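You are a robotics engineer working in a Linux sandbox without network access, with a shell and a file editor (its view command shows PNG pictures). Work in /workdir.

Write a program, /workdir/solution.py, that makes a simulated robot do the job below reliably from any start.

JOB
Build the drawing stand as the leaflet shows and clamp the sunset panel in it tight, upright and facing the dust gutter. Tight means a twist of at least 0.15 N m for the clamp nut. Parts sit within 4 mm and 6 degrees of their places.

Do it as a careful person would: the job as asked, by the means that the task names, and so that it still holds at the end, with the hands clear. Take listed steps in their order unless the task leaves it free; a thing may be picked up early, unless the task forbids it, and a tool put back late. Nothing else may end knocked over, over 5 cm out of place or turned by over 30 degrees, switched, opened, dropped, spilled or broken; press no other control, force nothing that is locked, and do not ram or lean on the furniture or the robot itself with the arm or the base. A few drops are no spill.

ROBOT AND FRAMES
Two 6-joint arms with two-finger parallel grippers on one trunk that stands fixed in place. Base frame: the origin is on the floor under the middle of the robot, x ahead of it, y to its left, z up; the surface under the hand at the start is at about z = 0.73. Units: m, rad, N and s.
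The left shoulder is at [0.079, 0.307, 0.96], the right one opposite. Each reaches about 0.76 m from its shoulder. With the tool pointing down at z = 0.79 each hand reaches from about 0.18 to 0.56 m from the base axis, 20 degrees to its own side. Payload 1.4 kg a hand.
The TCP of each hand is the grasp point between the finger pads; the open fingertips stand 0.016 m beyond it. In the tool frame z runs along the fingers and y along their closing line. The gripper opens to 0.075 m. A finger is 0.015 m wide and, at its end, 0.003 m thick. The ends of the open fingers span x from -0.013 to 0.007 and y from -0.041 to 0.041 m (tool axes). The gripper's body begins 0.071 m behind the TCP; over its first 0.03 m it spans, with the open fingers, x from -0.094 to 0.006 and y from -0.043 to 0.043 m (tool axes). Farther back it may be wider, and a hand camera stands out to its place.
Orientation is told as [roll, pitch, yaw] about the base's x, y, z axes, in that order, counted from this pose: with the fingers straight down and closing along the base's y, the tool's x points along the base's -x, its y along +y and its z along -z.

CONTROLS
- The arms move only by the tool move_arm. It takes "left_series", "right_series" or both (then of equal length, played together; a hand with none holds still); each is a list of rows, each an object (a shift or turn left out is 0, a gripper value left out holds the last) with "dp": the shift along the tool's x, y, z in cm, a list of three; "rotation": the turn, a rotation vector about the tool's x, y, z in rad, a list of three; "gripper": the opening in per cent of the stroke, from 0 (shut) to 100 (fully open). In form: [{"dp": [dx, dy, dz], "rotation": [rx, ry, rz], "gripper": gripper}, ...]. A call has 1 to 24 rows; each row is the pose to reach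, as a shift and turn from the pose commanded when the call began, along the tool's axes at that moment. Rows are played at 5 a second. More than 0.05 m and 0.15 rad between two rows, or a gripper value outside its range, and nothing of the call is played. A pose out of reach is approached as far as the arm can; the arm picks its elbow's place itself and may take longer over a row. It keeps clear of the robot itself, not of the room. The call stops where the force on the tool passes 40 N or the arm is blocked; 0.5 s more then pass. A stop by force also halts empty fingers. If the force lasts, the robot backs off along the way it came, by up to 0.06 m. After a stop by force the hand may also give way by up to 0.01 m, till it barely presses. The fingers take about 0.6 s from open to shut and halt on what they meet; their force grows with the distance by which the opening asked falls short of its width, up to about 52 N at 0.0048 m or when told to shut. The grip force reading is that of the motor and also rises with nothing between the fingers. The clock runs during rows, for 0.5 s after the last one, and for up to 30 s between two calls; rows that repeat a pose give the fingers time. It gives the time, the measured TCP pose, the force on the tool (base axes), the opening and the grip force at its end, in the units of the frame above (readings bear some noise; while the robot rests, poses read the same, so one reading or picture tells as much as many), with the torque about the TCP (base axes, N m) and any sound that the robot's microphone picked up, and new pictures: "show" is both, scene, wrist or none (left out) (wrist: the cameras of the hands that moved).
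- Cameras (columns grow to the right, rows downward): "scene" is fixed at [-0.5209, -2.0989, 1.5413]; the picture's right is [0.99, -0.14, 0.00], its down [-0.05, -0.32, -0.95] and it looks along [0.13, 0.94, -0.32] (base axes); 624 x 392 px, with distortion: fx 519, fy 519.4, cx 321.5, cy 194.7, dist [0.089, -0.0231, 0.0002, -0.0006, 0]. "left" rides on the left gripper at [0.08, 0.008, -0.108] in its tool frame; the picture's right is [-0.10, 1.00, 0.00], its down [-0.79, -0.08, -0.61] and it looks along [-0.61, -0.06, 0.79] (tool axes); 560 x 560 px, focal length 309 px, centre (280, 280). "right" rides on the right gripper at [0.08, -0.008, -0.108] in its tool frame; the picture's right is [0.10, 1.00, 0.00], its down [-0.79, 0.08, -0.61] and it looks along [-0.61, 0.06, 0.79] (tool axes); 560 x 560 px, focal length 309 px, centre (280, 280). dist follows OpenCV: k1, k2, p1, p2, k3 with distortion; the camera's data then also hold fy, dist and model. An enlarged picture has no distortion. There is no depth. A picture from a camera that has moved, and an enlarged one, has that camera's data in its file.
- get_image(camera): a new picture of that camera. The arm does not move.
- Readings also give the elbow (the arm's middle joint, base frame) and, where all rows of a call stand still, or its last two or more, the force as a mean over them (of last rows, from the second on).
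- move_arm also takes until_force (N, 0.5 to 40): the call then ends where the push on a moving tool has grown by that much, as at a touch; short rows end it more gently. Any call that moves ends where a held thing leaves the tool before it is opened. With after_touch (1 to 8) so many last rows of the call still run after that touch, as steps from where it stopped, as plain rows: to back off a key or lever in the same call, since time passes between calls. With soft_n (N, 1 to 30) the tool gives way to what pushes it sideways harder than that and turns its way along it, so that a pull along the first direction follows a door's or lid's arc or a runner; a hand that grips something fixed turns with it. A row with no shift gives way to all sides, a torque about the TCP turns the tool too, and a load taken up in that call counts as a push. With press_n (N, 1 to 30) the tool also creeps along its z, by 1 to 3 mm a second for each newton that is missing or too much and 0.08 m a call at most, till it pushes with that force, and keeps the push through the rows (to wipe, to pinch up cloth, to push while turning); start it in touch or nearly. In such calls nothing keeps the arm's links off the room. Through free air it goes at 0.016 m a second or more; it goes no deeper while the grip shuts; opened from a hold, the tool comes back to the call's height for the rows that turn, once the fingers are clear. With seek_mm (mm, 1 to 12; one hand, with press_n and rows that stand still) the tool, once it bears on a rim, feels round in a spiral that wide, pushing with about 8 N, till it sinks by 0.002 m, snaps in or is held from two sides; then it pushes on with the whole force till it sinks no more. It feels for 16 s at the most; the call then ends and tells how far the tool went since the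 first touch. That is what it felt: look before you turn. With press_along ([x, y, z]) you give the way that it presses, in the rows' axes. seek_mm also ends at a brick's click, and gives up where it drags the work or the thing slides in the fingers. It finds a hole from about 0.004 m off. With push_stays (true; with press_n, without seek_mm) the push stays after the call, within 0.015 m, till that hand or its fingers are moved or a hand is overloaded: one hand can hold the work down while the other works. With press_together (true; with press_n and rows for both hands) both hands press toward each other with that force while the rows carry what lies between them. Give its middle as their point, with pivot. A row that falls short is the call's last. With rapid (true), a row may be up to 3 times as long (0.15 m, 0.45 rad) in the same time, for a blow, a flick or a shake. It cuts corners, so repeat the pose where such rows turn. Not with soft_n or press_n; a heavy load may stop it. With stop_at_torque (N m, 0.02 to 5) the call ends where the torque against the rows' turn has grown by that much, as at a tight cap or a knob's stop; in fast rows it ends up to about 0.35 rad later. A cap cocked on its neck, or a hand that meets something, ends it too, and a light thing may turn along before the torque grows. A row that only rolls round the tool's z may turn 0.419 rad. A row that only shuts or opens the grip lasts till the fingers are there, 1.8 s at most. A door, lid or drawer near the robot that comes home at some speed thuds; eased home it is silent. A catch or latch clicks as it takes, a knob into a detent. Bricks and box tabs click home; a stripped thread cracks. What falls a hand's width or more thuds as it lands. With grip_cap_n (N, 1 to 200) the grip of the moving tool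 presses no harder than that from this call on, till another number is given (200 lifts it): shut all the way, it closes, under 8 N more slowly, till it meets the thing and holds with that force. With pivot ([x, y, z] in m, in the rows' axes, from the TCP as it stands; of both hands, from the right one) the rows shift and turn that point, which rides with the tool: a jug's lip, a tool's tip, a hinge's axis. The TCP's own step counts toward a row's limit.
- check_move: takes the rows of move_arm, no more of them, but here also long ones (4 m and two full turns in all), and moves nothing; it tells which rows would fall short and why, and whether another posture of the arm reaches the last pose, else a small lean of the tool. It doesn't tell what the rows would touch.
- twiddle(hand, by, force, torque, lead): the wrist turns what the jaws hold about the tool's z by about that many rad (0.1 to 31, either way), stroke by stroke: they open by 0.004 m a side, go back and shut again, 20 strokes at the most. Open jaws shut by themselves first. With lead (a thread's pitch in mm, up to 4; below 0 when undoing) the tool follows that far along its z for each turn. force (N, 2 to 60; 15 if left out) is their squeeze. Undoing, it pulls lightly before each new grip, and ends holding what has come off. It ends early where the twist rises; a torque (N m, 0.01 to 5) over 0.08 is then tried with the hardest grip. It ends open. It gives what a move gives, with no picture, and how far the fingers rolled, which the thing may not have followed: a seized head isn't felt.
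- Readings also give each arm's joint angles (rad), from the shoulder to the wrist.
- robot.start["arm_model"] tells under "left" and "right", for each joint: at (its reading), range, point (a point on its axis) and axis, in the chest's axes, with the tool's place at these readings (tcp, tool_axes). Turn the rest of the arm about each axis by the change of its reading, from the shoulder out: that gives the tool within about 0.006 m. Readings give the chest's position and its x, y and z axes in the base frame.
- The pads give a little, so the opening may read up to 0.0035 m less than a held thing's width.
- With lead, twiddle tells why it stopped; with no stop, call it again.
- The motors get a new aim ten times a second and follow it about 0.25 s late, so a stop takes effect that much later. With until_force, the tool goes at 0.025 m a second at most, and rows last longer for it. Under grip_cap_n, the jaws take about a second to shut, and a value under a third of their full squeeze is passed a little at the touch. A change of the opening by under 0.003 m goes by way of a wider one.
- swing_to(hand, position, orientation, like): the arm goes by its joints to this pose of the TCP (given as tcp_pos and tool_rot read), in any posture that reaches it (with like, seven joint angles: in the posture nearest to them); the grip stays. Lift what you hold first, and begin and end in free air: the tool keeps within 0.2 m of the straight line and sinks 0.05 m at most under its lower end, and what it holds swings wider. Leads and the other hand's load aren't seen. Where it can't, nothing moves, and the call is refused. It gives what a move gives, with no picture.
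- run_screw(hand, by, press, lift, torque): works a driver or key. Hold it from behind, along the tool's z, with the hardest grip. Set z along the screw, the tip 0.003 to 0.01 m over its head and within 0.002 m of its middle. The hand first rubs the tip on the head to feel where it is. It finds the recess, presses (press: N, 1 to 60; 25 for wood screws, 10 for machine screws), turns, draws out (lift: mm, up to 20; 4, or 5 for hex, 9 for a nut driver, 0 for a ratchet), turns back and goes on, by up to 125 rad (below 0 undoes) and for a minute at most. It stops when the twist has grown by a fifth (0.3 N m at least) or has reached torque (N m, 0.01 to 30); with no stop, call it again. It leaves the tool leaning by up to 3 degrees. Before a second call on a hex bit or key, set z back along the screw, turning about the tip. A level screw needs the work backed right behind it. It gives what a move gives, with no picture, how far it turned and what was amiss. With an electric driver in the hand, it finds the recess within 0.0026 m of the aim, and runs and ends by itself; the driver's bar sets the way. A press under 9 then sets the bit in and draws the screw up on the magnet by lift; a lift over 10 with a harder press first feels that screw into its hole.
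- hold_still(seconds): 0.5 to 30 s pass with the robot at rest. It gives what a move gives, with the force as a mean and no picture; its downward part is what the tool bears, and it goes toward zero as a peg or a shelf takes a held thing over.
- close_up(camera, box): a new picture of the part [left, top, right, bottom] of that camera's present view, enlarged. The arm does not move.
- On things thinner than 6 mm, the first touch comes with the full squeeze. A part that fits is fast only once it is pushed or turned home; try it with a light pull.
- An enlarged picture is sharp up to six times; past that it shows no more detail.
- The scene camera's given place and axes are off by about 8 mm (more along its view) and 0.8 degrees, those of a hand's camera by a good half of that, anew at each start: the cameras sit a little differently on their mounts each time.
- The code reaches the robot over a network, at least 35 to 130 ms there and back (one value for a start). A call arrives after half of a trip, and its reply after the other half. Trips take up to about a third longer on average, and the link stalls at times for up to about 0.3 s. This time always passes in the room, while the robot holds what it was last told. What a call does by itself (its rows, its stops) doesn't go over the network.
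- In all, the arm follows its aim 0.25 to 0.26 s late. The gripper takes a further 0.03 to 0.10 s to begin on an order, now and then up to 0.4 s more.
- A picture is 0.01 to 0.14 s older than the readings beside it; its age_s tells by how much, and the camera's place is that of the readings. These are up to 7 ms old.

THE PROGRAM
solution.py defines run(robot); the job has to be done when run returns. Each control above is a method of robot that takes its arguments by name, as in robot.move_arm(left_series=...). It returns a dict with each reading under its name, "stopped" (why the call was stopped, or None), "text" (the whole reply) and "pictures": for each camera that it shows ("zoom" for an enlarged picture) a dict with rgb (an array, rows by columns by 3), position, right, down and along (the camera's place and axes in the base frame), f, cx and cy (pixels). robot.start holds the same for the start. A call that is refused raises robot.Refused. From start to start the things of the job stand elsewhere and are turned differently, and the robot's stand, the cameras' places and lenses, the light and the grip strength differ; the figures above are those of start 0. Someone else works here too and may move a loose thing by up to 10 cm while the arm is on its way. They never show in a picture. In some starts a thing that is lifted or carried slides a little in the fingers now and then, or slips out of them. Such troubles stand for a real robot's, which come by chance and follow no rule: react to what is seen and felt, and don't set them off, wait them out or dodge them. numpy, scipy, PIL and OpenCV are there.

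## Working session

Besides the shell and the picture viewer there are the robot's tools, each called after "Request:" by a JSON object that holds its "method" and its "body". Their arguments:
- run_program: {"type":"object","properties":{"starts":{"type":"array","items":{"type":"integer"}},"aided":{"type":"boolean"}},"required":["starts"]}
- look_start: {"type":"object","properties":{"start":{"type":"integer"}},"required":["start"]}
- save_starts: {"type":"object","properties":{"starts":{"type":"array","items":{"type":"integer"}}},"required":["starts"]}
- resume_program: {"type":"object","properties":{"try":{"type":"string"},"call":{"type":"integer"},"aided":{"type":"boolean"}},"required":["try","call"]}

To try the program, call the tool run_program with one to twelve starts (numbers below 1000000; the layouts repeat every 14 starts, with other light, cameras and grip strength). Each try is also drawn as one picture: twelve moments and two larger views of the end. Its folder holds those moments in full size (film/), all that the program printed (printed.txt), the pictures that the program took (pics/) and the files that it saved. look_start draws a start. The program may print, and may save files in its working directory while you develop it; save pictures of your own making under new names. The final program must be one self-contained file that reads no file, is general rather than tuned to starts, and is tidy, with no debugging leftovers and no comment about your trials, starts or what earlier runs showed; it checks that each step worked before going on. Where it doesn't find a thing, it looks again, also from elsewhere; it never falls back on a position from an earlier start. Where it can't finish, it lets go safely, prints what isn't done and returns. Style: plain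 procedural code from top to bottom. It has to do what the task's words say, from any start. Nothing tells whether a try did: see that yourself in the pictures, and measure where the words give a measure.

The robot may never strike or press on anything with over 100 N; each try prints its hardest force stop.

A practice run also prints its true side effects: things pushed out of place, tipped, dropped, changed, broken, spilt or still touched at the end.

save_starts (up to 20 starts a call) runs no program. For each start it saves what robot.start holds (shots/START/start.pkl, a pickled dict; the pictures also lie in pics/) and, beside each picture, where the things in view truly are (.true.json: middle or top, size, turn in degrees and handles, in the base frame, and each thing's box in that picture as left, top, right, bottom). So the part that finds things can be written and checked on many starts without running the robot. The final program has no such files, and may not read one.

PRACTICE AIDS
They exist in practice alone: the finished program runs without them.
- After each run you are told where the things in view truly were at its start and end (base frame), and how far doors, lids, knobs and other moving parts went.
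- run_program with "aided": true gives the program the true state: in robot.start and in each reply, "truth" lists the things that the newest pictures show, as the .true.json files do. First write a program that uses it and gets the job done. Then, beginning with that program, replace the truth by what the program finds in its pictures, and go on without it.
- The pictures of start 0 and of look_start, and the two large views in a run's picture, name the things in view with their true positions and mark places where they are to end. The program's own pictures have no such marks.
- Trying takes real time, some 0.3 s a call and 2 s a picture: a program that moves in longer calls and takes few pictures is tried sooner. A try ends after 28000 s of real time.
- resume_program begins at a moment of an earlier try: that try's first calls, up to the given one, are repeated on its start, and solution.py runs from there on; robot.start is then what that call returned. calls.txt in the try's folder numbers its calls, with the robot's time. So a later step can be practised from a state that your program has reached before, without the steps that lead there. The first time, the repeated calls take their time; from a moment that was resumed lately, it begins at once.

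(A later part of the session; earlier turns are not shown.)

```bash
cd /workdir && cat src/p1_frames.py src/p2_models.py src/p3_filter.py
```

```text
"""Build the drawing stand and clamp the sunset panel in it.

The hand cameras find the parts by their outlines and follow them by their edges. One Kalman filter holds the
places of all parts and the errors of both arms, so each picture also calibrates the arm that took it.
Poses are 4 x 4 matrices, small motions are twists (shift, then rotation vector), lengths are metres.
"""
import itertools
import math
from types import SimpleNamespace

import cv2
import numpy as np
from scipy.sparse.csgraph import dijkstra
from scipy.spatial.transform import Rotation

PI = math.pi
MM = 1e-3
TABLE_Z = 0.73
BOARD_Z = 0.739
X, Y, Z = 0, 1, 2
inv = np.linalg.inv
norm = np.linalg.norm


class Failed(Exception):
    """A step did not work out."""


# ---------------------------------------------------------------- frames

def frame(position=(0, 0, 0), rotation=np.eye(3)):
    position = np.asarray(position, float)
    T = np.zeros(np.broadcast_shapes(position.shape[:-1], rotation.shape[:-2]) + (4, 4))
    T[..., :3, :3], T[..., :3, 3], T[..., 3, 3] = rotation, position, 1
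    return T


def shift(x=0.0, y=0.0, z=0.0):
    return frame(np.stack(np.broadcast_arrays(x, y, z), -1))


def turn(axis, angle):
    T = np.tile(np.eye(4), np.shape(angle) + (1, 1))
    i, j = (axis + 1) % 3, (axis + 2) % 3
    T[..., i, i] = T[..., j, j] = np.cos(angle)
    T[..., j, i] = np.sin(angle)
    T[..., i, j] = -T[..., j, i]
    return T


def twist(x):
    x = np.array(x, float)
    return frame(x[..., :3], Rotation.from_rotvec(x[..., 3:]).as_matrix())


def untwist(T):
    return np.concatenate([T[..., :3, 3], Rotation.from_matrix(T[..., :3, :3]).as_rotvec()], -1)


def adjoint(T):
    """The matrix that takes a twist from the frame T to the frame in which T is given."""
    R = T[:3, :3]
    return np.block([[R, np.cross(T[:3, 3], R.T).T], [np.zeros((3, 3)), R]])


def apply(T, points):
    return points @ np.swapaxes(T[..., :3, :3], -1, -2) + T[..., None, :3, 3]


def heading(T):
    return math.atan2(T[1, 0], T[0, 0])


def wrap(angle):
    return (angle + PI) % (2 * PI) - PI


def between(A, B, count):
    """Poses on the straight way from A (left out) to B."""
    return A @ twist(np.arange(1, count + 1)[:, None] / count * untwist(inv(A) @ B))


# ---------------------------------------------------------------- arms

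DOWN = turn(Y, PI)
JOINT_AXES = (Z, Y, Y, Y, Z, X)
LINKS = (shift(), shift(0.02), shift(z=0.264), shift(0.245, 0, 0.06), shift(0.074), shift())
FLANGE = shift(0.1663, 0, -0.044) @ turn(Y, PI / 2)
JOINT_LOW = np.array([-2.0, -1.536, -1.536, -1.536, -1.536, -2.059])
JOINT_HIGH = np.array([2.0, 2.059, 1.483, 1.536, 1.536, 2.059])
LINK_MASSES = ((1, 1.4, (0, 0, 0.13)), (2, 1.0, (0.12, 0, 0.05)), (3, 0.47, (0.06, 0, 0)),
               (4, 0.4, (0.02, 0, 0)), (5, 0.6, (0.08, 0, -0.02)))
JOINT_GIVE = np.array([0, 0.8, 0.4, 5.5, 7, 0]) * 1e-3
JOINT_SLACK = np.array([0, 0.6, 0.6, 1.6, 1.7, 0]) * 1e-3


def chain(root, angles):
    """Frames of the six links and, last, of the tool."""
    frames = [root]
    for j in range(6):
        frames.append(frames[-1] @ LINKS[j] @ turn(JOINT_AXES[j], angles[..., j]))
    return frames[1:] + [frames[-1] @ FLANGE]


def solve_chain(root, T):
    """Joint angles for tool poses, and how much farther the arm could stretch."""
    T = inv(root) @ T @ inv(FLANGE)
    x, y, z = T[..., 0, 3], T[..., 1, 3], T[..., 2, 3]
    swing = np.arctan2(y, x)
    M = turn(Z, -swing) @ T
    pitch = np.arctan2(-M[..., 2, 0], M[..., 0, 0])
    out, up = np.hypot(x, y) - 0.02 - 0.074 * np.cos(pitch), z + 0.074 * np.sin(pitch)
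    span, upper, fore = np.hypot(out, up), 0.264, math.hypot(0.245, 0.06)
    bend = np.arccos(np.clip((span ** 2 - upper ** 2 - fore ** 2) / (2 * upper * fore), -1, 1))
    shoulder = np.arctan2(out, up) - np.arctan2(fore * np.sin(bend), upper + fore * np.cos(bend))
    elbow = bend - math.atan2(0.245, 0.06)
    angles = [swing, shoulder, elbow, pitch - shoulder - elbow, np.arcsin(np.clip(M[..., 1, 0], -1, 1)),
              np.arctan2(-M[..., 1, 2], M[..., 1, 1])]
    return np.stack(angles, -1), upper + fore - span


def joint_effects(frames):
    """How each joint (column) shifts and turns the tool."""
    axes = np.stack([F[..., :3, axis] for F, axis in zip(frames, JOINT_AXES)], -1)
    levers = np.stack([(frames[6] - F)[..., :3, 3] for F in frames[:6]], -1)
    return np.concatenate([np.cross(axes, levers, axis=-2), axes], -2)


# The arms are trimmed so that, in one posture, errors of the joints' zeros turn the tool but do not shift it.
TRIM = -joint_effects(chain(np.eye(4), solve_chain(np.eye(4), shift(0.34, 0, 0.01) @ DOWN)[0]))[:3]


def zero_effects(frames):
    """How far the joints truly turn for an error of each joint's zero (column), with the trim."""
    J = joint_effects(frames)
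    transposed = np.swapaxes(J, -1, -2)
    return np.eye(6) + np.linalg.solve(transposed @ J + 1e-4 * np.eye(6), transposed[..., :3]) @ TRIM


def sag(frames):
    """How far the arm's weight bends each joint beyond its reading."""
    torque = np.zeros(frames[6].shape[:-2] + (6,))
    for link, mass, middle in LINK_MASSES:
        at = frames[link][..., :3, :3] @ middle + frames[link][..., :3, 3]
        for j in range(link + 1):
            arm, axis = at - frames[j][..., :3, 3], frames[j][..., :3, JOINT_AXES[j]]
            torque[..., j] += 9.81 * mass * (axis[..., 1] * arm[..., 0] - axis[..., 0] * arm[..., 1])
    return torque * JOINT_GIVE + np.tanh(torque / 0.05) * JOINT_SLACK


def true_angles(hand, joints):
    frames = chain(np.eye(4), joints)
    return joints + zero_effects(frames) @ hand.zero + hand.play + sag(frames)


def true_chain(hand, joints=None):
    """Where the links truly are at these joint readings."""
    return chain(hand.root, true_angles(hand, hand.joints if joints is None else joints))


def tool_pose(hand):
    return true_chain(hand)[6]


def camera_pose(hand):
    return tool_pose(hand) @ hand.mount


def reach(hand, T):
    """For tool poses: the true joint angles, roughly the readings that go with them, and the room left to the nearest limit."""
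    angles, slack = solve_chain(hand.root, T)
    joints, read_slack = solve_chain(frame(TRIM @ hand.zero) @ hand.root, T)
    joints = joints - hand.zero
    rooms = [np.minimum(q - JOINT_LOW, JOINT_HIGH - q).min(-1) + beyond for q, beyond in ((joints, 0), (angles, 0.02))]
    return angles, joints, np.min([*rooms, 10 * slack - 0.01, 18 * read_slack - 8 * slack - 0.01], 0)


def joints_for(hand, T):
    """Joint readings at which the tool truly is at T, and the room left to the nearest limit."""
    angles, joints, room = reach(hand, T)
    for _ in range(5):
        joints = joints + 0.75 * np.clip(angles - true_angles(hand, joints), -0.08, 0.08)
    return joints, room


# ---------------------------------------------------------------- shapes of the things (mm)
# An edge sample is a point, its edge's direction, for the outline of a round thing the signed radius, and a weight:
# the edges on which a thing stands blur into its shadow and count for little.

def line(a, b, count):
    a, b = np.array(a, float), np.array(b, float)
    t = np.arange(1, count + 1)[:, None] / (count + 1)
    return np.c_[a + t * (b - a), np.tile((b - a) / norm(b - a), (count, 1)), 0 * t, 0 * t + (0.15 if a[2] == b[2] == 0 else 1)]


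def rectangle(x0, x1, y0, y1, z, nx, ny):
    return np.vstack([line((x0, y, z), (x1, y, z), nx) for y in (y0, y1)]
                     + [line((x, y0, z), (x, y1, z), ny) for x in (x0, x1)])


def cuboid(box, nx, ny, nz):
    return np.vstack([rectangle(*box[:4], z, nx, ny) for z in box[4:]]
                     + [line((x, y, box[4]), (x, y, box[5]), nz) for x in box[:2] for y in box[2:4]])


def circle(x, y, z, radius, count):
    a = np.arange(count) * 2 * PI / count
    return np.c_[x + radius * np.cos(a), y + radius * np.sin(a), z + 0 * a, -np.sin(a), np.cos(a), 0 * a, 0 * a, 1 + 0 * a]


def rod(x, y, z0, z1, radius, count):
    return np.vstack([line((x, y, z0), (x, y, z1), count) + [0, 0, 0, 0, 0, 0, r, 0] for r in (-radius, radius)])


def carve(box, pockets):
    """Boxes that fill a box but for its pockets (x0, x1, y0, y1, floor)."""
    xs = sorted({*box[0:2], *(v for p in pockets for v in p[0:2])})
    ys = sorted({*box[2:4], *(v for p in pockets for v in p[2:4])})
    boxes = []
    for y0, y1 in zip(ys, ys[1:]):
        for x0, x1 in zip(xs, xs[1:]):
            top = min([box[5]] + [p[4] for p in pockets if p[0] <= x0 < p[1] and p[2] <= y0 < p[3]])
            if boxes and boxes[-1][1:] == [x0, y0, y1, box[4], top]:
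                boxes[-1][1] = x1
            elif top > box[4]:
                boxes.append([x0, x1, y0, y1, box[4], top])
    return boxes


def shape(edges, boxes):
    boxes = np.array(boxes, float).reshape(-1, 3, 2) * MM
    return SimpleNamespace(edges=np.vstack(edges) * [MM, MM, MM, 1, 1, 1, MM, 1], boxes=boxes,
                           bounds=np.c_[boxes[:, :, 0].min(0), boxes[:, :, 1].max(0)])


def base_shape():
    body, recess = [-120, 120, -65, 65, 0, 30], [-101.2, 101.2, -53.2, -16.8, 25.5]
    mortises = [[x - 9.5, x + 9.5, 34.5, 45.5, 8] for x in (-70, 70)]
    edges = [cuboid(body, 30, 18, 5), rectangle(*recess[:4], 30, 24, 6), rectangle(*recess, 12, 3)]
    edges += [rectangle(*m[:4], 30, 7, 5) for m in mortises] + [rod(x, 5, 30, 40, 3, 4) for x in (-80, 80)]
    return shape(edges, carve(body, mortises + [recess]) + [[x - 2, x + 2, 3, 7, 30, 44] for x in (-80, 80)])


def post_shape():
    body = [-12.85, 12.85, -8.9, 8.9, -75, 75]
    edges = [cuboid(body, 7, 5, 24)]
    for s in (-1, 1):
        edges += [line((x, y, 75 * s), (x, y, 93.5 * s), 5) for x in (-9, 9) for y in (-5, 5)]
        edges.append(rectangle(-7.5, 7.5, -3.5, 3.5, 95 * s, 5, 2))
    return shape(edges, [body, [-9, 9, -5, 5, -93.5, 93.5], [-7.5, 7.5, -3.5, 3.5, -95, 95]])


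def ledge_shape():
    body, groove = [-100, 100, -18, 18, 0, 24], [-92.2, 92.2, 6.45, 13.55, 8.5]
    edges = [cuboid(body, 28, 8, 5), rectangle(*groove[:4], 24, 26, 2)]
    return shape(edges + [circle(x, -7, 24, 3.6, 12) for x in (-80, 80)], carve(body, [groove]))


def gutter_shape():
    body = [-100, 100, -17, 17, 0, 20]
    return shape([cuboid(body, 36, 8, 4)], [body])


def rail_shape():
    body, mortises = [-95, 95, -11, 11, 0, 22], [[x - 9.5, x + 9.5, -5.5, 5.5, 0] for x in (-70, 70)]
    edges = [cuboid(body, 30, 6, 6), rod(0, 0, 22, 45, 3, 8)] + [rectangle(*m[:4], 22, 6, 4) for m in mortises]
    return shape(edges, carve(body, mortises) + [[-2, 2, -2, 2, 22, 47]])


def panel_shape():
    body = [-90, 90, -3, 3, 0, 163]
    return shape([cuboid(body, 30, 0, 30)], [body])


def clamp_shape():
    plate = [-25, 25, -26.5, 26.5, 12, 22]
    edges = [rectangle(*plate[:4], 22, 14, 14), rectangle(*plate[:4], 0, 14, 0), circle(0, 7.6, 22, 3.7, 14)]
    edges += [line((x, y, 0), (x, y, 22), 6) for x in plate[:2] for y in plate[2:4]]
    edges += [line((x, -10, 12), (x, 18, 12), 8) for x in plate[:2]]
    return shape(edges, [plate, [-25, 25, -26.5, -23.5, 0, 12], [-25, 25, 21.5, 26.5, 0, 12]])


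def nut_shape():
    edges = [circle(0, 0, 14, 13.2, 24), circle(0, 0, 14, 4.2, 12), circle(0, 0, 4, 13.5, 24), circle(0, 0, 0, 9.2, 16),
             rod(0, 0, 4, 14, 13.7, 4)]
    corners = 12.8 * np.exp(1j * np.radians([15, 30, 45, 60, 75]))
    return shape(edges, [[-c.real, c.real, -c.imag, c.imag, 4, 14] for c in corners] + [[-8, 8, -4, 4, 0, 4], [-4, 4, -8, 8, 0, 4]])


def block_shape():
    body = [-70, 70, -35, 35, 0, 28]
    return shape([cuboid(body, 24, 12, 6)], carve(body, [[-70, 70, -3.5, 3.5, 8]]))


def board_shape():
    """Only the near half of the drawing board is used; its frame lies in the middle of its front edge."""
    edges = [line((-370, 0, z), (370, 0, z), 80) for z in (0, 9)] + [line((x, 0, 9), (x, 260, 9), 30) for x in (-370, 370)]
    return shape(edges, [[-370, 370, 0, 490, 0, 9]])


FINGER_Z = np.array([16, 11, 5, -3, -11, -22, -35, -47, -60])
FINGER_BACK = np.interp(-FINGER_Z, [-16, -5, 37, 52], [-5, -15.5, -54, -94])
FINGER_THICK = np.interp(-FINGER_Z, [-16, -7, 0, 11, 47], [3, 4.4, 5.5, 7.5, 22])


def finger_edges(width):
    """The outline of both fingers as their camera sees it, in the tool's frame."""
    half, edges = width / 2 / MM, []
    for s in (-1, 1):
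        edges += [line((5.3, s * (half + 4.4), 6.8), (5.5, s * (half + 7.45), -11.2), 8),
                  line((5.5, s * (half + 7.45), -11.2), (5.9, s * (half + 22.2), -47.2), 16),
                  line((6.7, s * (half + 0.5), 13.55), (6.7, s * (half + 2.5), 13.55), 4),
                  line((-15.45, s * half, 4.8), (-53.85, s * (half + 2.6), -37.2), 20)]
    return np.vstack(edges) * [MM, MM, MM, 1, 1, 1, MM, 1]


def gripper_boxes(width):
    half, boxes = width / 2 / MM, [[-94, 6, -60, 60, -88, -60]]
    for k, s in itertools.product(range(1, len(FINGER_Z)), (-1, 1)):
        boxes.append([FINGER_BACK[k], 7, *sorted((s * half, s * (half + FINGER_THICK[k]))), FINGER_Z[k], FINGER_Z[k - 1]])
    return np.array(boxes).reshape(-1, 3, 2) * MM


SHAPES = {"base": base_shape(), "post 1": post_shape(), "post 2": post_shape(), "ledge": ledge_shape(),
          "gutter": gutter_shape(), "rail": rail_shape(), "panel": panel_shape(), "clamp": clamp_shape(),
          "nut": nut_shape(), "block": block_shape(), "board": board_shape()}
# The turns that leave a thing as it was, and how the things rest that do not lie on their underside.
SYMMETRIES = {kind: turn(Z, np.arange(count) * 2 * PI / count) for kind, count in
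              dict(base=1, ledge=1, gutter=2, rail=2, panel=1, clamp=1, nut=24, block=2, board=1).items()}
SYMMETRIES["post"] = np.array([np.eye(4), turn(X, PI), turn(Y, PI), turn(Z, PI)])
RESTING = {"post": shift(z=0.009) @ turn(X, PI / 2), "panel": shift(z=0.008)}


# ---------------------------------------------------------------- what is known, and how surely
# A hand has 24 states: the place of its root, its joints' zeros, their play, and its camera's mount.
# A thing has 6: its pose, in the frame of what carries it (a hand, another thing, or None for the room).
# The trust in a thing's pose falls below zero when pictures that should show it there do not.

ROOT_DOUBT = [0.002, 0.002, 0.002, 0.005, 0.007, 0.002]
ZERO_DOUBT = [0.012, 0.012, 0.012, 0.055, 0.035, 0.04]
PLAY_DOUBT = np.array([0.0026, 0.0016, 0.0016, 0.003, 0.003, 0.003])
PLAY_RENEWAL = np.array([1.5, 0.2, 0.1, 0.05, 0.05, 0.05])
MOUNT_DOUBT = [0.005, 0.005, 0.005, 0.006, 0.006, 0.006]
FULL_TRUST = 0.5
ROOT_OFFSET = shift(z=0.005) @ turn(Y, -0.006)


def read_pose(reading, name):
    return frame(reading[name + "_tcp_pos"], Rotation.from_euler("xyz", reading[name + "_tool_rot"]).as_matrix()) @ DOWN


def picture_pose(picture):
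    axes = np.c_[picture["right"], picture["down"], picture["along"]]
    return frame(picture["position"], Rotation.from_matrix(axes).as_matrix())


def new_world(robot):
    start, hands, things = robot.start, [], {}
    for name, side in (("left", 1), ("right", -1)):
        shoulder, tool = shift(0.06, 0.3 * side, 0.96), read_pose(start, name)
        mount = inv(tool) @ picture_pose(start["pictures"][name])
        hands.append(SimpleNamespace(
            name=name, side=side, at=24 * len(hands), shoulder=shoulder, root=shoulder @ ROOT_OFFSET,
            zero=np.zeros(6), play=np.zeros(6), given_mount=mount, mount=mount, aim=tool, sees_fingers=False,
            joints=solve_chain(shoulder, tool)[0], width=start[name + "_grip_width"]))
    for name, form in SHAPES.items():
        things[name] = SimpleNamespace(name=name, kind=name.split()[0], shape=form, at=48 + 6 * len(things),
                                       pose=None, carrier=None, trust=0.0, grips_tried=[], seat=None)
    doubt = np.r_[np.tile(np.r_[ROOT_DOUBT, ZERO_DOUBT, PLAY_DOUBT, MOUNT_DOUBT], 2), np.ones(6 * len(things))]
    return SimpleNamespace(robot=robot, reading=start, hands=hands, things=things, cov=np.diag(doubt ** 2),
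                           random=np.random.default_rng(0), nut_twist=0.0)


def known(w):
    return [thing for thing in w.things.values() if is_known(thing)]


def is_known(item):
    return item is None or is_hand(item) or (item.pose is not None and is_known(item.carrier))


def other_hand(w, hand):
    return w.hands[hand is w.hands[0]]


def is_hand(carrier):
    return hasattr(carrier, "joints")


def place_of(item):
    """The pose in the room of a thing, of a hand's tool, or of the room itself (None)."""
    if item is None:
        return np.eye(4)
    return tool_pose(item) if is_hand(item) else place_of(item.carrier) @ item.pose


def sensitivity(w, item):
    """How the states move a thing or a tool, as twists in the room's frame."""
    if item is None:
        return np.zeros((6, len(w.cov)))
    if is_hand(item):
        J = sensitivity(w, None)
        axes = np.array([adjoint(F)[:, 3 + axis] for F, axis in zip(true_chain(item), JOINT_AXES)]).T
        J[:, item.at:item.at + 18] = np.c_[adjoint(item.root), axes @ zero_effects(chain(np.eye(4), item.joints)), axes]
    else:
        J = sensitivity(w, item.carrier)
        J[:, item.at:item.at + 6] = adjoint(place_of(item))
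    return J


def as_seen(w, hand, item):
    """The pose of a thing or tool in a hand's camera, and how the states move it there, in its own axes."""
    T, camera = place_of(item), camera_pose(hand)
    J = sensitivity(w, item) - sensitivity(w, hand)
    J[:, hand.at + 18:hand.at + 24] -= adjoint(camera)
    return inv(camera) @ T, adjoint(inv(T)) @ J


def learn(w, G, change, information):
    """Kalman step: a measurement with this information has changed the estimate of G times the states."""
    gain = w.cov @ G.T
    spread = G @ gain
    step = gain @ np.linalg.solve(spread, change)
    w.cov = w.cov - gain @ np.linalg.solve(np.eye(len(G)) + information @ spread, information) @ gain.T
    w.cov = (w.cov + w.cov.T) / 2
    for hand in w.hands:
        root, zero, play, mount = step[hand.at:hand.at + 24].reshape(4, 6)
        hand.root, hand.mount = hand.root @ twist(root), hand.mount @ twist(mount)
        hand.zero, hand.play = hand.zero + zero, hand.play + play
    for thing in known(w):
        thing.pose = thing.pose @ twist(step[thing.at:thing.at + 6])


def add_doubt(w, thing, doubt, about=None):
    """The thing may have moved by about this much, in the frame `about` (else the room's axes at its middle)."""
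    T = place_of(thing)
    if about is None:
        about = frame(apply(T, thing.shape.bounds.mean(1)[None])[0])
    A = adjoint(inv(T) @ about) * doubt
    w.cov[thing.at:thing.at + 6, thing.at:thing.at + 6] += A @ A.T


def assume(w, thing, carrier, T, doubt, about=None):
    """Start afresh with a thing: it is at T in the room and moves with the carrier."""
    thing.carrier, thing.pose, thing.trust = carrier, inv(place_of(carrier)) @ T, FULL_TRUST
    w.cov[thing.at:thing.at + 6] = w.cov[:, thing.at:thing.at + 6] = 0
    add_doubt(w, thing, doubt, about)


def note_joints(w, hand, joints):
    """Take in an arm's joint readings; a joint that has moved settles anew within its play."""
    moved = abs(joints - hand.joints).sum()
    keep = np.exp(-moved / 1.5 - PLAY_RENEWAL * min(moved / 0.02, 1))
    play = slice(hand.at + 12, hand.at + 18)
    w.cov[play] *= keep[:, None]
    w.cov[:, play] *= keep
    w.cov[play, play] += np.diag((1 - keep ** 2) * PLAY_DOUBT ** 2)
    hand.joints, hand.play = joints, hand.play * keep


def recall(w, postures):
    """Set the arms, in thought only, to these joint readings."""
    for hand, joints in zip(w.hands, postures):
        note_joints(w, hand, joints)


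def snapshot(w):
    return w.cov.copy(), [(item, dict(vars(item))) for item in (*w.hands, *w.things.values())]


def roll_back(w, state):
    w.cov = state[0].copy()
    for item, values in state[1]:
        vars(item).update(values)
```

Request:
{"method": "run_program", "body": {"starts": [19,20,26,24]}}

```text
start 19: the program ran to its end; ended at 1470 s after 797 calls; force stops 0; side effects: none; picture: runs/042_start19/film.png
truly, at the start (base frame, m): stand base middle [0.376, -0.084, 0.76], turned 179.0 degrees; stand post middle [0.417, -0.325, 0.748], turned -180.0 degrees; stand post middle [0.473, -0.325, 0.748], turned -180.0 degrees; head rail middle [0.262, -0.266, 0.753], turned -132.0 degrees; grooved ledge middle [0.353, 0.112, 0.748], turned -132.0 degrees; dust gutter middle [0.495, 0.185, 0.749], turned -90.0 degrees; sunset panel middle [0.609, -0.275, 0.829], turned -90.0 degrees; panel clamp middle [0.579, 0.082, 0.75], turned -58.0 degrees; clamp nut middle [0.536, -0.441, 0.746], turned -33.0 degrees; slotted block middle [0.607, -0.275, 0.753], turned -90.0 degrees; press nut middle [0.435, 0.35, 0.737], turned -90.0 degrees; rammer middle [0.502, 0.333, 0.756], turned -90.0 degrees
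truly, at the end (base frame, m): stand base middle [0.312, -0.095, 0.752], turned -91.0 degrees; stand post middle [0.35, -0.166, 0.835], turned -93.0 degrees; stand post middle [0.354, -0.026, 0.835], turned -93.0 degrees; head rail middle [0.352, -0.096, 0.933], turned -92.0 degrees; grooved ledge middle [0.324, -0.096, 0.772], turned -92.0 degrees; dust gutter middle [0.277, -0.095, 0.765], turned -91.0 degrees; sunset panel middle [0.334, -0.098, 0.85], turned -92.0 degrees; panel clamp middle [0.344, -0.095, 0.931], turned -91.0 degrees; clamp nut middle [0.352, -0.096, 0.949], turned -175.0 degrees; press nut middle [0.435, 0.35, 0.737], turned -90.0 degrees; press nut middle [0.435, 0.42, 0.737], turned -90.0 degrees; rammer middle [0.502, 0.385, 0.756], turned -90.0 degrees; rammer middle [0.502, 0.333, 0.756], turned -90.0 degrees; rammer middle [0.502, 0.437, 0.756], turned -90.0 degrees; rammer middle [0.548, 0.359, 0.756], turned -90.0 degrees; rammer holder middle [0.525, 0.385, 0.74], turned -90.0 degrees
Trouble: the ledge slipped out of the fingers
Trouble: a pose is out of the right arm's reach
Trouble: the rail slipped out of the fingers
The stand is built and the panel is clamped; the nut took 0.35 N m.

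start 20: the program ran to its end; ended at 933 s after 510 calls; force stops 0; side effects: none; picture: runs/042_start20/film.png
truly, at the start (base frame, m): stand base middle [0.344, -0.092, 0.76], turned 6.0 degrees; stand post middle [0.379, -0.329, 0.748], turned 177.0 degrees; stand post middle [0.435, -0.332, 0.748], turned 177.0 degrees; head rail middle [0.491, -0.335, 0.762], turned -93.0 degrees; grooved ledge middle [0.547, -0.016, 0.751], turned -78.0 degrees; dust gutter middle [0.31, 0.128, 0.744], turned -121.0 degrees; sunset panel middle [0.574, -0.289, 0.829], turned -93.0 degrees; panel clamp middle [0.494, 0.255, 0.75], turned 20.0 degrees; clamp nut middle [0.648, -0.432, 0.746], turned 121.0 degrees; slotted block middle [0.571, -0.289, 0.753], turned -93.0 degrees; drawing board middle [0.607, -0.091, 0.734], turned -93.0 degrees
truly, at the end (base frame, m): stand base middle [0.291, -0.104, 0.752], turned -92.0 degrees; stand post middle [0.333, -0.035, 0.835], turned -92.0 degrees; stand post middle [0.329, -0.175, 0.835], turned 88.0 degrees; head rail middle [0.331, -0.106, 0.933], turned -92.0 degrees; grooved ledge middle [0.303, -0.104, 0.772], turned -92.0 degrees; dust gutter middle [0.256, -0.102, 0.765], turned 88.0 degrees; sunset panel middle [0.574, -0.289, 0.829], turned -93.0 degrees; panel clamp middle [0.494, 0.255, 0.75], turned 20.0 degrees; clamp nut middle [0.648, -0.432, 0.746], turned 121.0 degrees; press nut middle [0.435, 0.35, 0.737], turned -90.0 degrees; press nut middle [0.435, 0.42, 0.737], turned -90.0 degrees; rammer middle [0.502, 0.385, 0.756], turned -90.0 degrees; rammer middle [0.502, 0.333, 0.756], turned -90.0 degrees; rammer middle [0.502, 0.437, 0.756], turned -90.0 degrees; rammer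 middle [0.548, 0.359, 0.756], turned -90.0 degrees; rammer holder middle [0.525, 0.385, 0.74], turned -90.0 degrees
Trouble: the gutter is not where it was
Trouble: the left arm has no free way
Trouble: the panel is not where it was
Trouble: the panel is not where it was
Trouble: the panel is not where it was
Trouble: the panel is not where it was
Trouble: the panel is not where it was
Trouble: the panel is not where it was
Not done: the panel is not in its place; the clamp is not in its place; the nut is not in its place; the nut is not tight.

start 26: the program ran to its end; ended at 1824 s after 1006 calls; force stops 0; side effects: none; picture: runs/042_start26/film.png
truly, at the start (base frame, m): stand base middle [0.439, -0.037, 0.761], turned 16.0 degrees; stand post middle [0.467, -0.275, 0.748], turned -180.0 degrees; stand post middle [0.523, -0.275, 0.748], turned -180.0 degrees; head rail middle [0.745, -0.348, 0.762], turned 94.0 degrees; grooved ledge middle [0.477, 0.235, 0.751], turned -90.0 degrees; dust gutter middle [0.598, 0.248, 0.749], turned -106.0 degrees; sunset panel middle [0.659, -0.225, 0.829], turned -90.0 degrees; panel clamp middle [0.359, 0.212, 0.741], turned -99.0 degrees; clamp nut middle [0.549, -0.407, 0.739], turned 103.0 degrees; press nut middle [0.485, 0.4, 0.737], turned -90.0 degrees; press nut middle [0.485, 0.47, 0.737], turned -90.0 degrees; rammer middle [0.552, 0.435, 0.756], turned -90.0 degrees; rammer middle [0.552, 0.383, 0.756], turned -90.0 degrees; rammer middle [0.552, 0.487, 0.756], turned -90.0 degrees; rammer holder middle [0.575, 0.435, 0.74], turned -90.0 degrees; rammer middle [0.598, 0.409, 0.756], turned -90.0 degrees
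truly, at the end (base frame, m): stand base middle [0.332, -0.101, 0.752], turned -90.0 degrees; stand post middle [0.373, -0.171, 0.835], turned -90.0 degrees; stand post middle [0.372, -0.031, 0.835], turned 90.0 degrees; head rail middle [0.372, -0.101, 0.933], turned 90.0 degrees; grooved ledge middle [0.345, -0.102, 0.772], turned -90.0 degrees; dust gutter middle [0.298, -0.102, 0.765], turned 90.0 degrees; sunset panel middle [0.634, -0.216, 0.829], turned -108.0 degrees; panel clamp middle [0.359, 0.212, 0.741], turned -99.0 degrees; clamp nut middle [0.549, -0.407, 0.739], turned 103.0 degrees; press nut middle [0.485, 0.4, 0.737], turned -90.0 degrees; press nut middle [0.485, 0.47, 0.737], turned -90.0 degrees; rammer middle [0.552, 0.383, 0.756], turned -90.0 degrees; rammer middle [0.552, 0.435, 0.756], turned -90.0 degrees; rammer middle [0.552, 0.487, 0.756], turned -90.0 degrees
Trouble: the hands lost their hold on the base
Trouble: the left arm has no free way
Trouble: the ledge slipped out of the fingers
Trouble: the gutter is not where it was
Trouble: the gutter does not go into its seat
Trouble: the left arm has no free way
Trouble: the gutter does not go into its seat
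Trouble: the left arm has no free way
Trouble: the rail slipped out of the fingers
Trouble: the right arm has no free way
Not done: the panel is not in its place; the clamp is not in its place; the nut is not in its place; the nut is not tight.

start 24: the program ran to its end; ended at 1267 s after 651 calls; force stops 1, the hardest at 44 N; side effects: none; picture: runs/042_start24/film.png
truly, at the start (base frame, m): stand base middle [0.432, 0.056, 0.761], turned 174.0 degrees; stand post middle [0.467, -0.175, 0.748], turned -180.0 degrees; stand post middle [0.523, -0.175, 0.748], turned -180.0 degrees; head rail middle [0.652, -0.334, 0.759], turned -46.0 degrees; grooved ledge middle [0.426, 0.393, 0.75], turned -130.0 degrees; dust gutter middle [0.545, 0.335, 0.749], turned -90.0 degrees; sunset panel middle [0.659, -0.125, 0.829], turned -90.0 degrees; panel clamp middle [0.672, 0.154, 0.75], turned 159.0 degrees; clamp nut middle [0.387, -0.079, 0.737], turned -166.0 degrees
truly, at the end (base frame, m): stand base middle [0.325, -0.104, 0.752], turned -92.0 degrees; stand post middle [0.362, -0.175, 0.835], turned -93.0 degrees; stand post middle [0.368, -0.035, 0.835], turned -93.0 degrees; head rail middle [0.365, -0.105, 0.934], turned 87.0 degrees; grooved ledge middle [0.337, -0.105, 0.772], turned -93.0 degrees; dust gutter middle [0.289, -0.103, 0.765], turned -92.0 degrees; sunset panel middle [0.347, -0.106, 0.85], turned -93.0 degrees; panel clamp middle [0.357, -0.105, 0.931], turned -93.0 degrees; clamp nut middle [0.365, -0.105, 0.949], turned 111.0 degrees; press nut middle [0.485, 0.5, 0.737], turned -90.0 degrees; rammer middle [0.552, 0.483, 0.756], turned -90.0 degrees; press nut middle [0.485, 0.57, 0.737], turned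 -90.0 degrees; rammer middle [0.552, 0.535, 0.756], turned -90.0 degrees
Trouble: the nut slipped out of the fingers
The stand is built and the panel is clamped; the nut took 0.39 N m.
```

```bash
cd /workdir && grep -v " mv\|LOOK\|CHECKP\|slide\|stroke" runs/042_start20/dev.txt | cut -c1-220
```

```text
0 STEP ['post 1'] base 0.0 post 1 0.0 post 2 0.0 ledge 0.0 gutter 0.0 rail 0.0 panel 0.0 clamp 0.0 nut 0.0 block 0.0 board 0.0
26 FIND base least 0.30 2.18 (array([343.2, -93.4, 740.5]), 6)
26 FIND board least 0.30 1.49 (array([361.2, -78.3, 730.3]), -93)
26 FIND ledge least 0.30 3.82 (array([546.8, -15.3, 738.9]), -78)
26 FIND post 1 least 0.30 1.29 (array([ 378.2, -330.3,  748.9]), 177)
26 FIND post 2 least 0.30 1.16 (array([ 435. , -333.9,  747.1]), 177)
26 FIND rail least 0.30 2.29 (array([ 490.6, -335.8,  739. ]), 87)
26 FIND block least 0.30 0.91 (array([ 571.1, -289.1,  738.9]), -93)
26 FIND panel least 0.30 1.49 (array([ 569.4, -289.1,  748.3]), -93)
26 FIND clamp least 0.30 2.72 (array([493. , 256. , 739.8]), 20)
26 FIND gutter least 0.30 1.44 (array([308.4, 131.1, 732.2]), -121)
26 FIND nut least 0.30 0.56 (array([ 648.5, -432.7,  738.9]), 75)
26 FIND nut least 0.66 None (array([ 648.5, -432.7,  738.9]), 75)
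26 STEP ['post 1']
26 CARRY [344.9 -92.7 738.9] [ 288.8 -100.   730. ] cost 2.1
43 carried [ 3.5  1.1  0.   0.   0.  19.6]
43 STEP ['post 1']
43 TAKE post 1 right [    0.      8.4   -71.1 -1702.1  1702.1   793.7] skew 0.00 cost 1.3 True
54 in hand [ -2.7   0.3   0.8   1.9 -14.1  -5.2]
72 lowered [-1 -1] [ 0.2 -0.  15.   0.2 -0.  15.1  0.2 -0.  15.1  0.2 -0.  15.1]
78 home [-0.2 -0.2  1.4 -0.2 -0.2  1.2 -0.2 -0.2  1.2 -0.2 -0.2  1.3]
82 released True [-0.2 -0.3  1.1 -0.2 -0.3  1.1 -0.2 -0.3  1.1 -0.2 -0.3  1. ]
82 STEP ['post 2']
82 TAKE post 2 right [    0.      8.2    90.7  -748.6  -748.6 -1438. ] skew 0.00 cost 1.7 True
92 in hand [  2.    0.2   0.2  11.3 -42.3  -8.6]
118 lowered [ 1 -1] [ 0.8 -1.7 15.   0.8 -1.7 15.1  0.8 -1.7 15.   0.8 -1.7 14.9]
124 home [ 0.5 -0.   0.8  0.6 -0.   0.7  0.6 -0.1  0.8  0.5 -0.1  0.9]
128 released True [ 0.2 -0.1  1.   0.3 -0.1  1.   0.3 -0.2  1.1  0.2 -0.2  1.1]
128 STEP ['ledge']
128 TAKE ledge right [  31.    -0.    21.9  273.8   -0.  3129.6] skew 0.15 cost 4.7 True
138 in hand [-1.3  0.  -1.1  0.5  4.5 -0.8]
150 lowered [ 1 -1] [ 0.3  0.1 10.6  0.4  0.1 10.6  0.4 -0.4 10.8  0.3 -0.4 10.7]
155 home [-0.2 -0.7 -0.  -0.3 -0.7 -0.1 -0.3  0.2  0.2 -0.2  0.2  0.3]
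159 released True [-0.1 -0.8 -0.2 -0.3 -0.8 -0.2 -0.3  0.3  0.4 -0.1  0.3  0.4]
159 STEP ['gutter']
159 TAKE gutter left [   5.1   -0.    24.9  680.    -0.  3067.1] skew 0.00 cost 0.8 True
163 PRINT Trouble: the gutter is not where it was
163    at attempt > next_move > next_move > add_part > take > take
189 FIND gutter least 0.30 1.65 (array([290.3, 212.7, 730.5]), -122)
189 FIND nut least 0.30 0.52 (array([ 647.5, -431.9,  739.6]), -93)
189 FIND nut least 0.62 None (array([ 647.5, -431.9,  739.6]), -93)
189 STEP ['gutter']
189 TAKE gutter left [   5.1   -0.    24.9  680.    -0.  3067.1] skew 0.00 cost 0.8 True
198 in hand [-1.2 -1.2 -0.5 -3.4  0.4 -4.4]
198 PRINT Trouble: the left arm has no free way
198    at attempt > next_move > next_move > add_part > fit_part > bring_over_seat > travel
232 FIND gutter least 0.49 0.93 (array([280.7, 227. , 728.6]), 89)
232 FIND nut least 0.61 None (array([ 649.2, -431.8,  737.9]), -93)
232 FIND nut least 0.61 None (array([ 649.2, -431.8,  737.9]), -93)
232 STEP ['gutter']
232 TAKE gutter right [  -5.1    0.    24.9    0.  -436.3    0. ] skew 0.00 cost 1.1 True
241 in hand [-0.6  0.4  0.6  4.4  7.   5.5]
252 lowered [ 1 -1] [ 0.8 -2.   1.5  0.7 -2.   1.9  0.7 -1.4  0.9  0.8 -1.5  0.5]
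256 home [-0.1 -0.2 -1.9 -0.2 -0.2 -1.9 -0.1 -0.2  3.9 -0.1 -0.2  3.9]
260 home [-1.   0.3 -1.9 -1.   0.3 -2.  -1.   0.2  3.8 -1.   0.2  3.9]
264 home [-2.5  0.5 -1.8 -2.5  0.5 -1.8 -2.4  0.5  3.4 -2.4  0.5  3.5]
291 lowered [ 1 -1] [ 1.2 -0.4 -1.   1.3 -0.4 -1.   1.3 -0.6 -0.6  1.2 -0.6 -0.6]
295 home [ 1.6  0.2 -1.4  1.7  0.2 -1.2  1.7 -0.5 -0.9  1.6 -0.5 -1.1]
299 released True [ 0.6  0.5 -1.5  0.8  0.5 -1.6  0.8 -0.7 -1.4  0.6 -0.7 -1.3]
299 STEP ['rail']
299 TAKE rail right [  -3.9    0.    18.6    0.  -698.1    0. ] skew 0.00 cost 0.4 True
309 in hand [ 0.9 -0.  -2.6 -1.3  2.   7.9]
319 lowered [-1 -1] [ 2.2 -2.8 14.6  2.2 -2.8 14.8  2.3 -2.8 12.5  2.3 -2.8 12.3]
325 home [ 0.5 -0.3  0.8  0.4 -0.3  0.7  0.4  0.3  1.4  0.5  0.3  1.5]
329 released True [0.1 0.  0.9 0.1 0.  0.9 0.1 0.5 0.8 0.1 0.5 0.8]
329 STEP ['panel']
329 TAKE panel right [ 84.    0.   61.9   0.  523.6   0. ] skew 0.30 cost 1.2 True
334 PRINT Trouble: the panel is not where it was
334    at attempt > next_move > next_move > add_part > take > take
360 FIND base least 0.86 None (array([ 289.8, -103.4,  731.4]), -92)
360 FIND block least 0.86 1.20 (array([ 571. , -288.2,  738.8]), -93)
360 FIND nut least 0.39 0.54 (array([ 647.7, -430.9,  739.1]), 147)
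360 FIND base least 0.86 None (array([ 289.6, -103.3,  731.5]), -92)
360 FIND nut least 0.64 None (array([ 647.7, -430.9,  739.1]), 147)
360 STEP ['panel']
360 TAKE panel right [ 84.    0.   61.9   0.  523.6   0. ] skew 0.30 cost 1.3 True
363 PRINT Trouble: the panel is not where it was
363    at attempt > next_move > next_move > add_part > take > take
389 FIND base least 0.83 None (array([ 289.5, -103.1,  731.5]), -92)
389 FIND nut least 0.79 None (array([ 647.1, -431.8,  739.2]), 146)
389 FIND base least 0.83 None (array([ 289.5, -103.1,  731.5]), -92)
389 FIND nut least 0.79 None (array([ 647.1, -431.8,  739.2]), 146)
389 STEP ['panel']
389 TAKE panel right [ 84.    0.   61.9   0.  523.6   0. ] skew 0.30 cost 1.2 True
392 PRINT Trouble: the panel is not where it was
392    at attempt > next_move > next_move > add_part > take > take
418 FIND nut least 0.60 None (array([ 647.1, -431.6,  739.1]), 146)
418 FIND nut least 0.60 None (array([ 647.1, -431.6,  739.1]), 146)
418 STEP ['panel']
418 TAKE panel right [ 84.    0.   61.9   0.  523.6   0. ] skew 0.30 cost 1.2 True
421 PRINT Trouble: the panel is not where it was
421    at attempt > next_move > next_move > add_part > take > take
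447 FIND base least 0.87 None (array([ 289.6, -103.1,  731.6]), -92)
447 FIND nut least 0.52 0.56 (array([ 649.8, -431.3,  738.5]), -4)
447 FIND base least 0.87 None (array([ 289.5, -103.1,  731.6]), -92)
447 FIND nut least 0.66 None (array([ 649.8, -431.3,  738.5]), -4)
447 STEP ['panel']
447 TAKE panel right [ 84.    0.   61.9   0.  523.6   0. ] skew 0.30 cost 1.2 True
452 PRINT Trouble: the panel is not where it was
452    at attempt > next_move > next_move > add_part > take > take
479 FIND block least 0.79 1.26 (array([ 570.3, -288.1,  738.9]), 87)
479 FIND nut least 0.30 0.49 (array([ 646.7, -431.6,  739.3]), 27)
479 FIND nut least 0.59 None (array([ 646.7, -431.6,  739.3]), 27)
479 STEP ['panel']
479 TAKE panel right [ 84.    0.   61.9   0.  523.6   0. ] skew 0.30 cost 1.3 True
482 PRINT Trouble: the panel is not where it was
482    at attempt > next_move > next_move > add_part > take > take
508 FIND base least 0.82 None (array([ 289.3, -102.8,  731.7]), -92)
508 FIND nut least 0.55 None (array([ 645.9, -430.7,  740.5]), 26)
508 FIND base least 0.82 None (array([ 289.3, -102.8,  731.7]), -92)
508 FIND nut least 0.55 None (array([ 645.9, -430.7,  740.5]), 26)
510 PRINT Not done: the panel is not in its place; the clamp is not in its place; the nut is not in its place; the nut is not tight.
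510 END real 1179s
```

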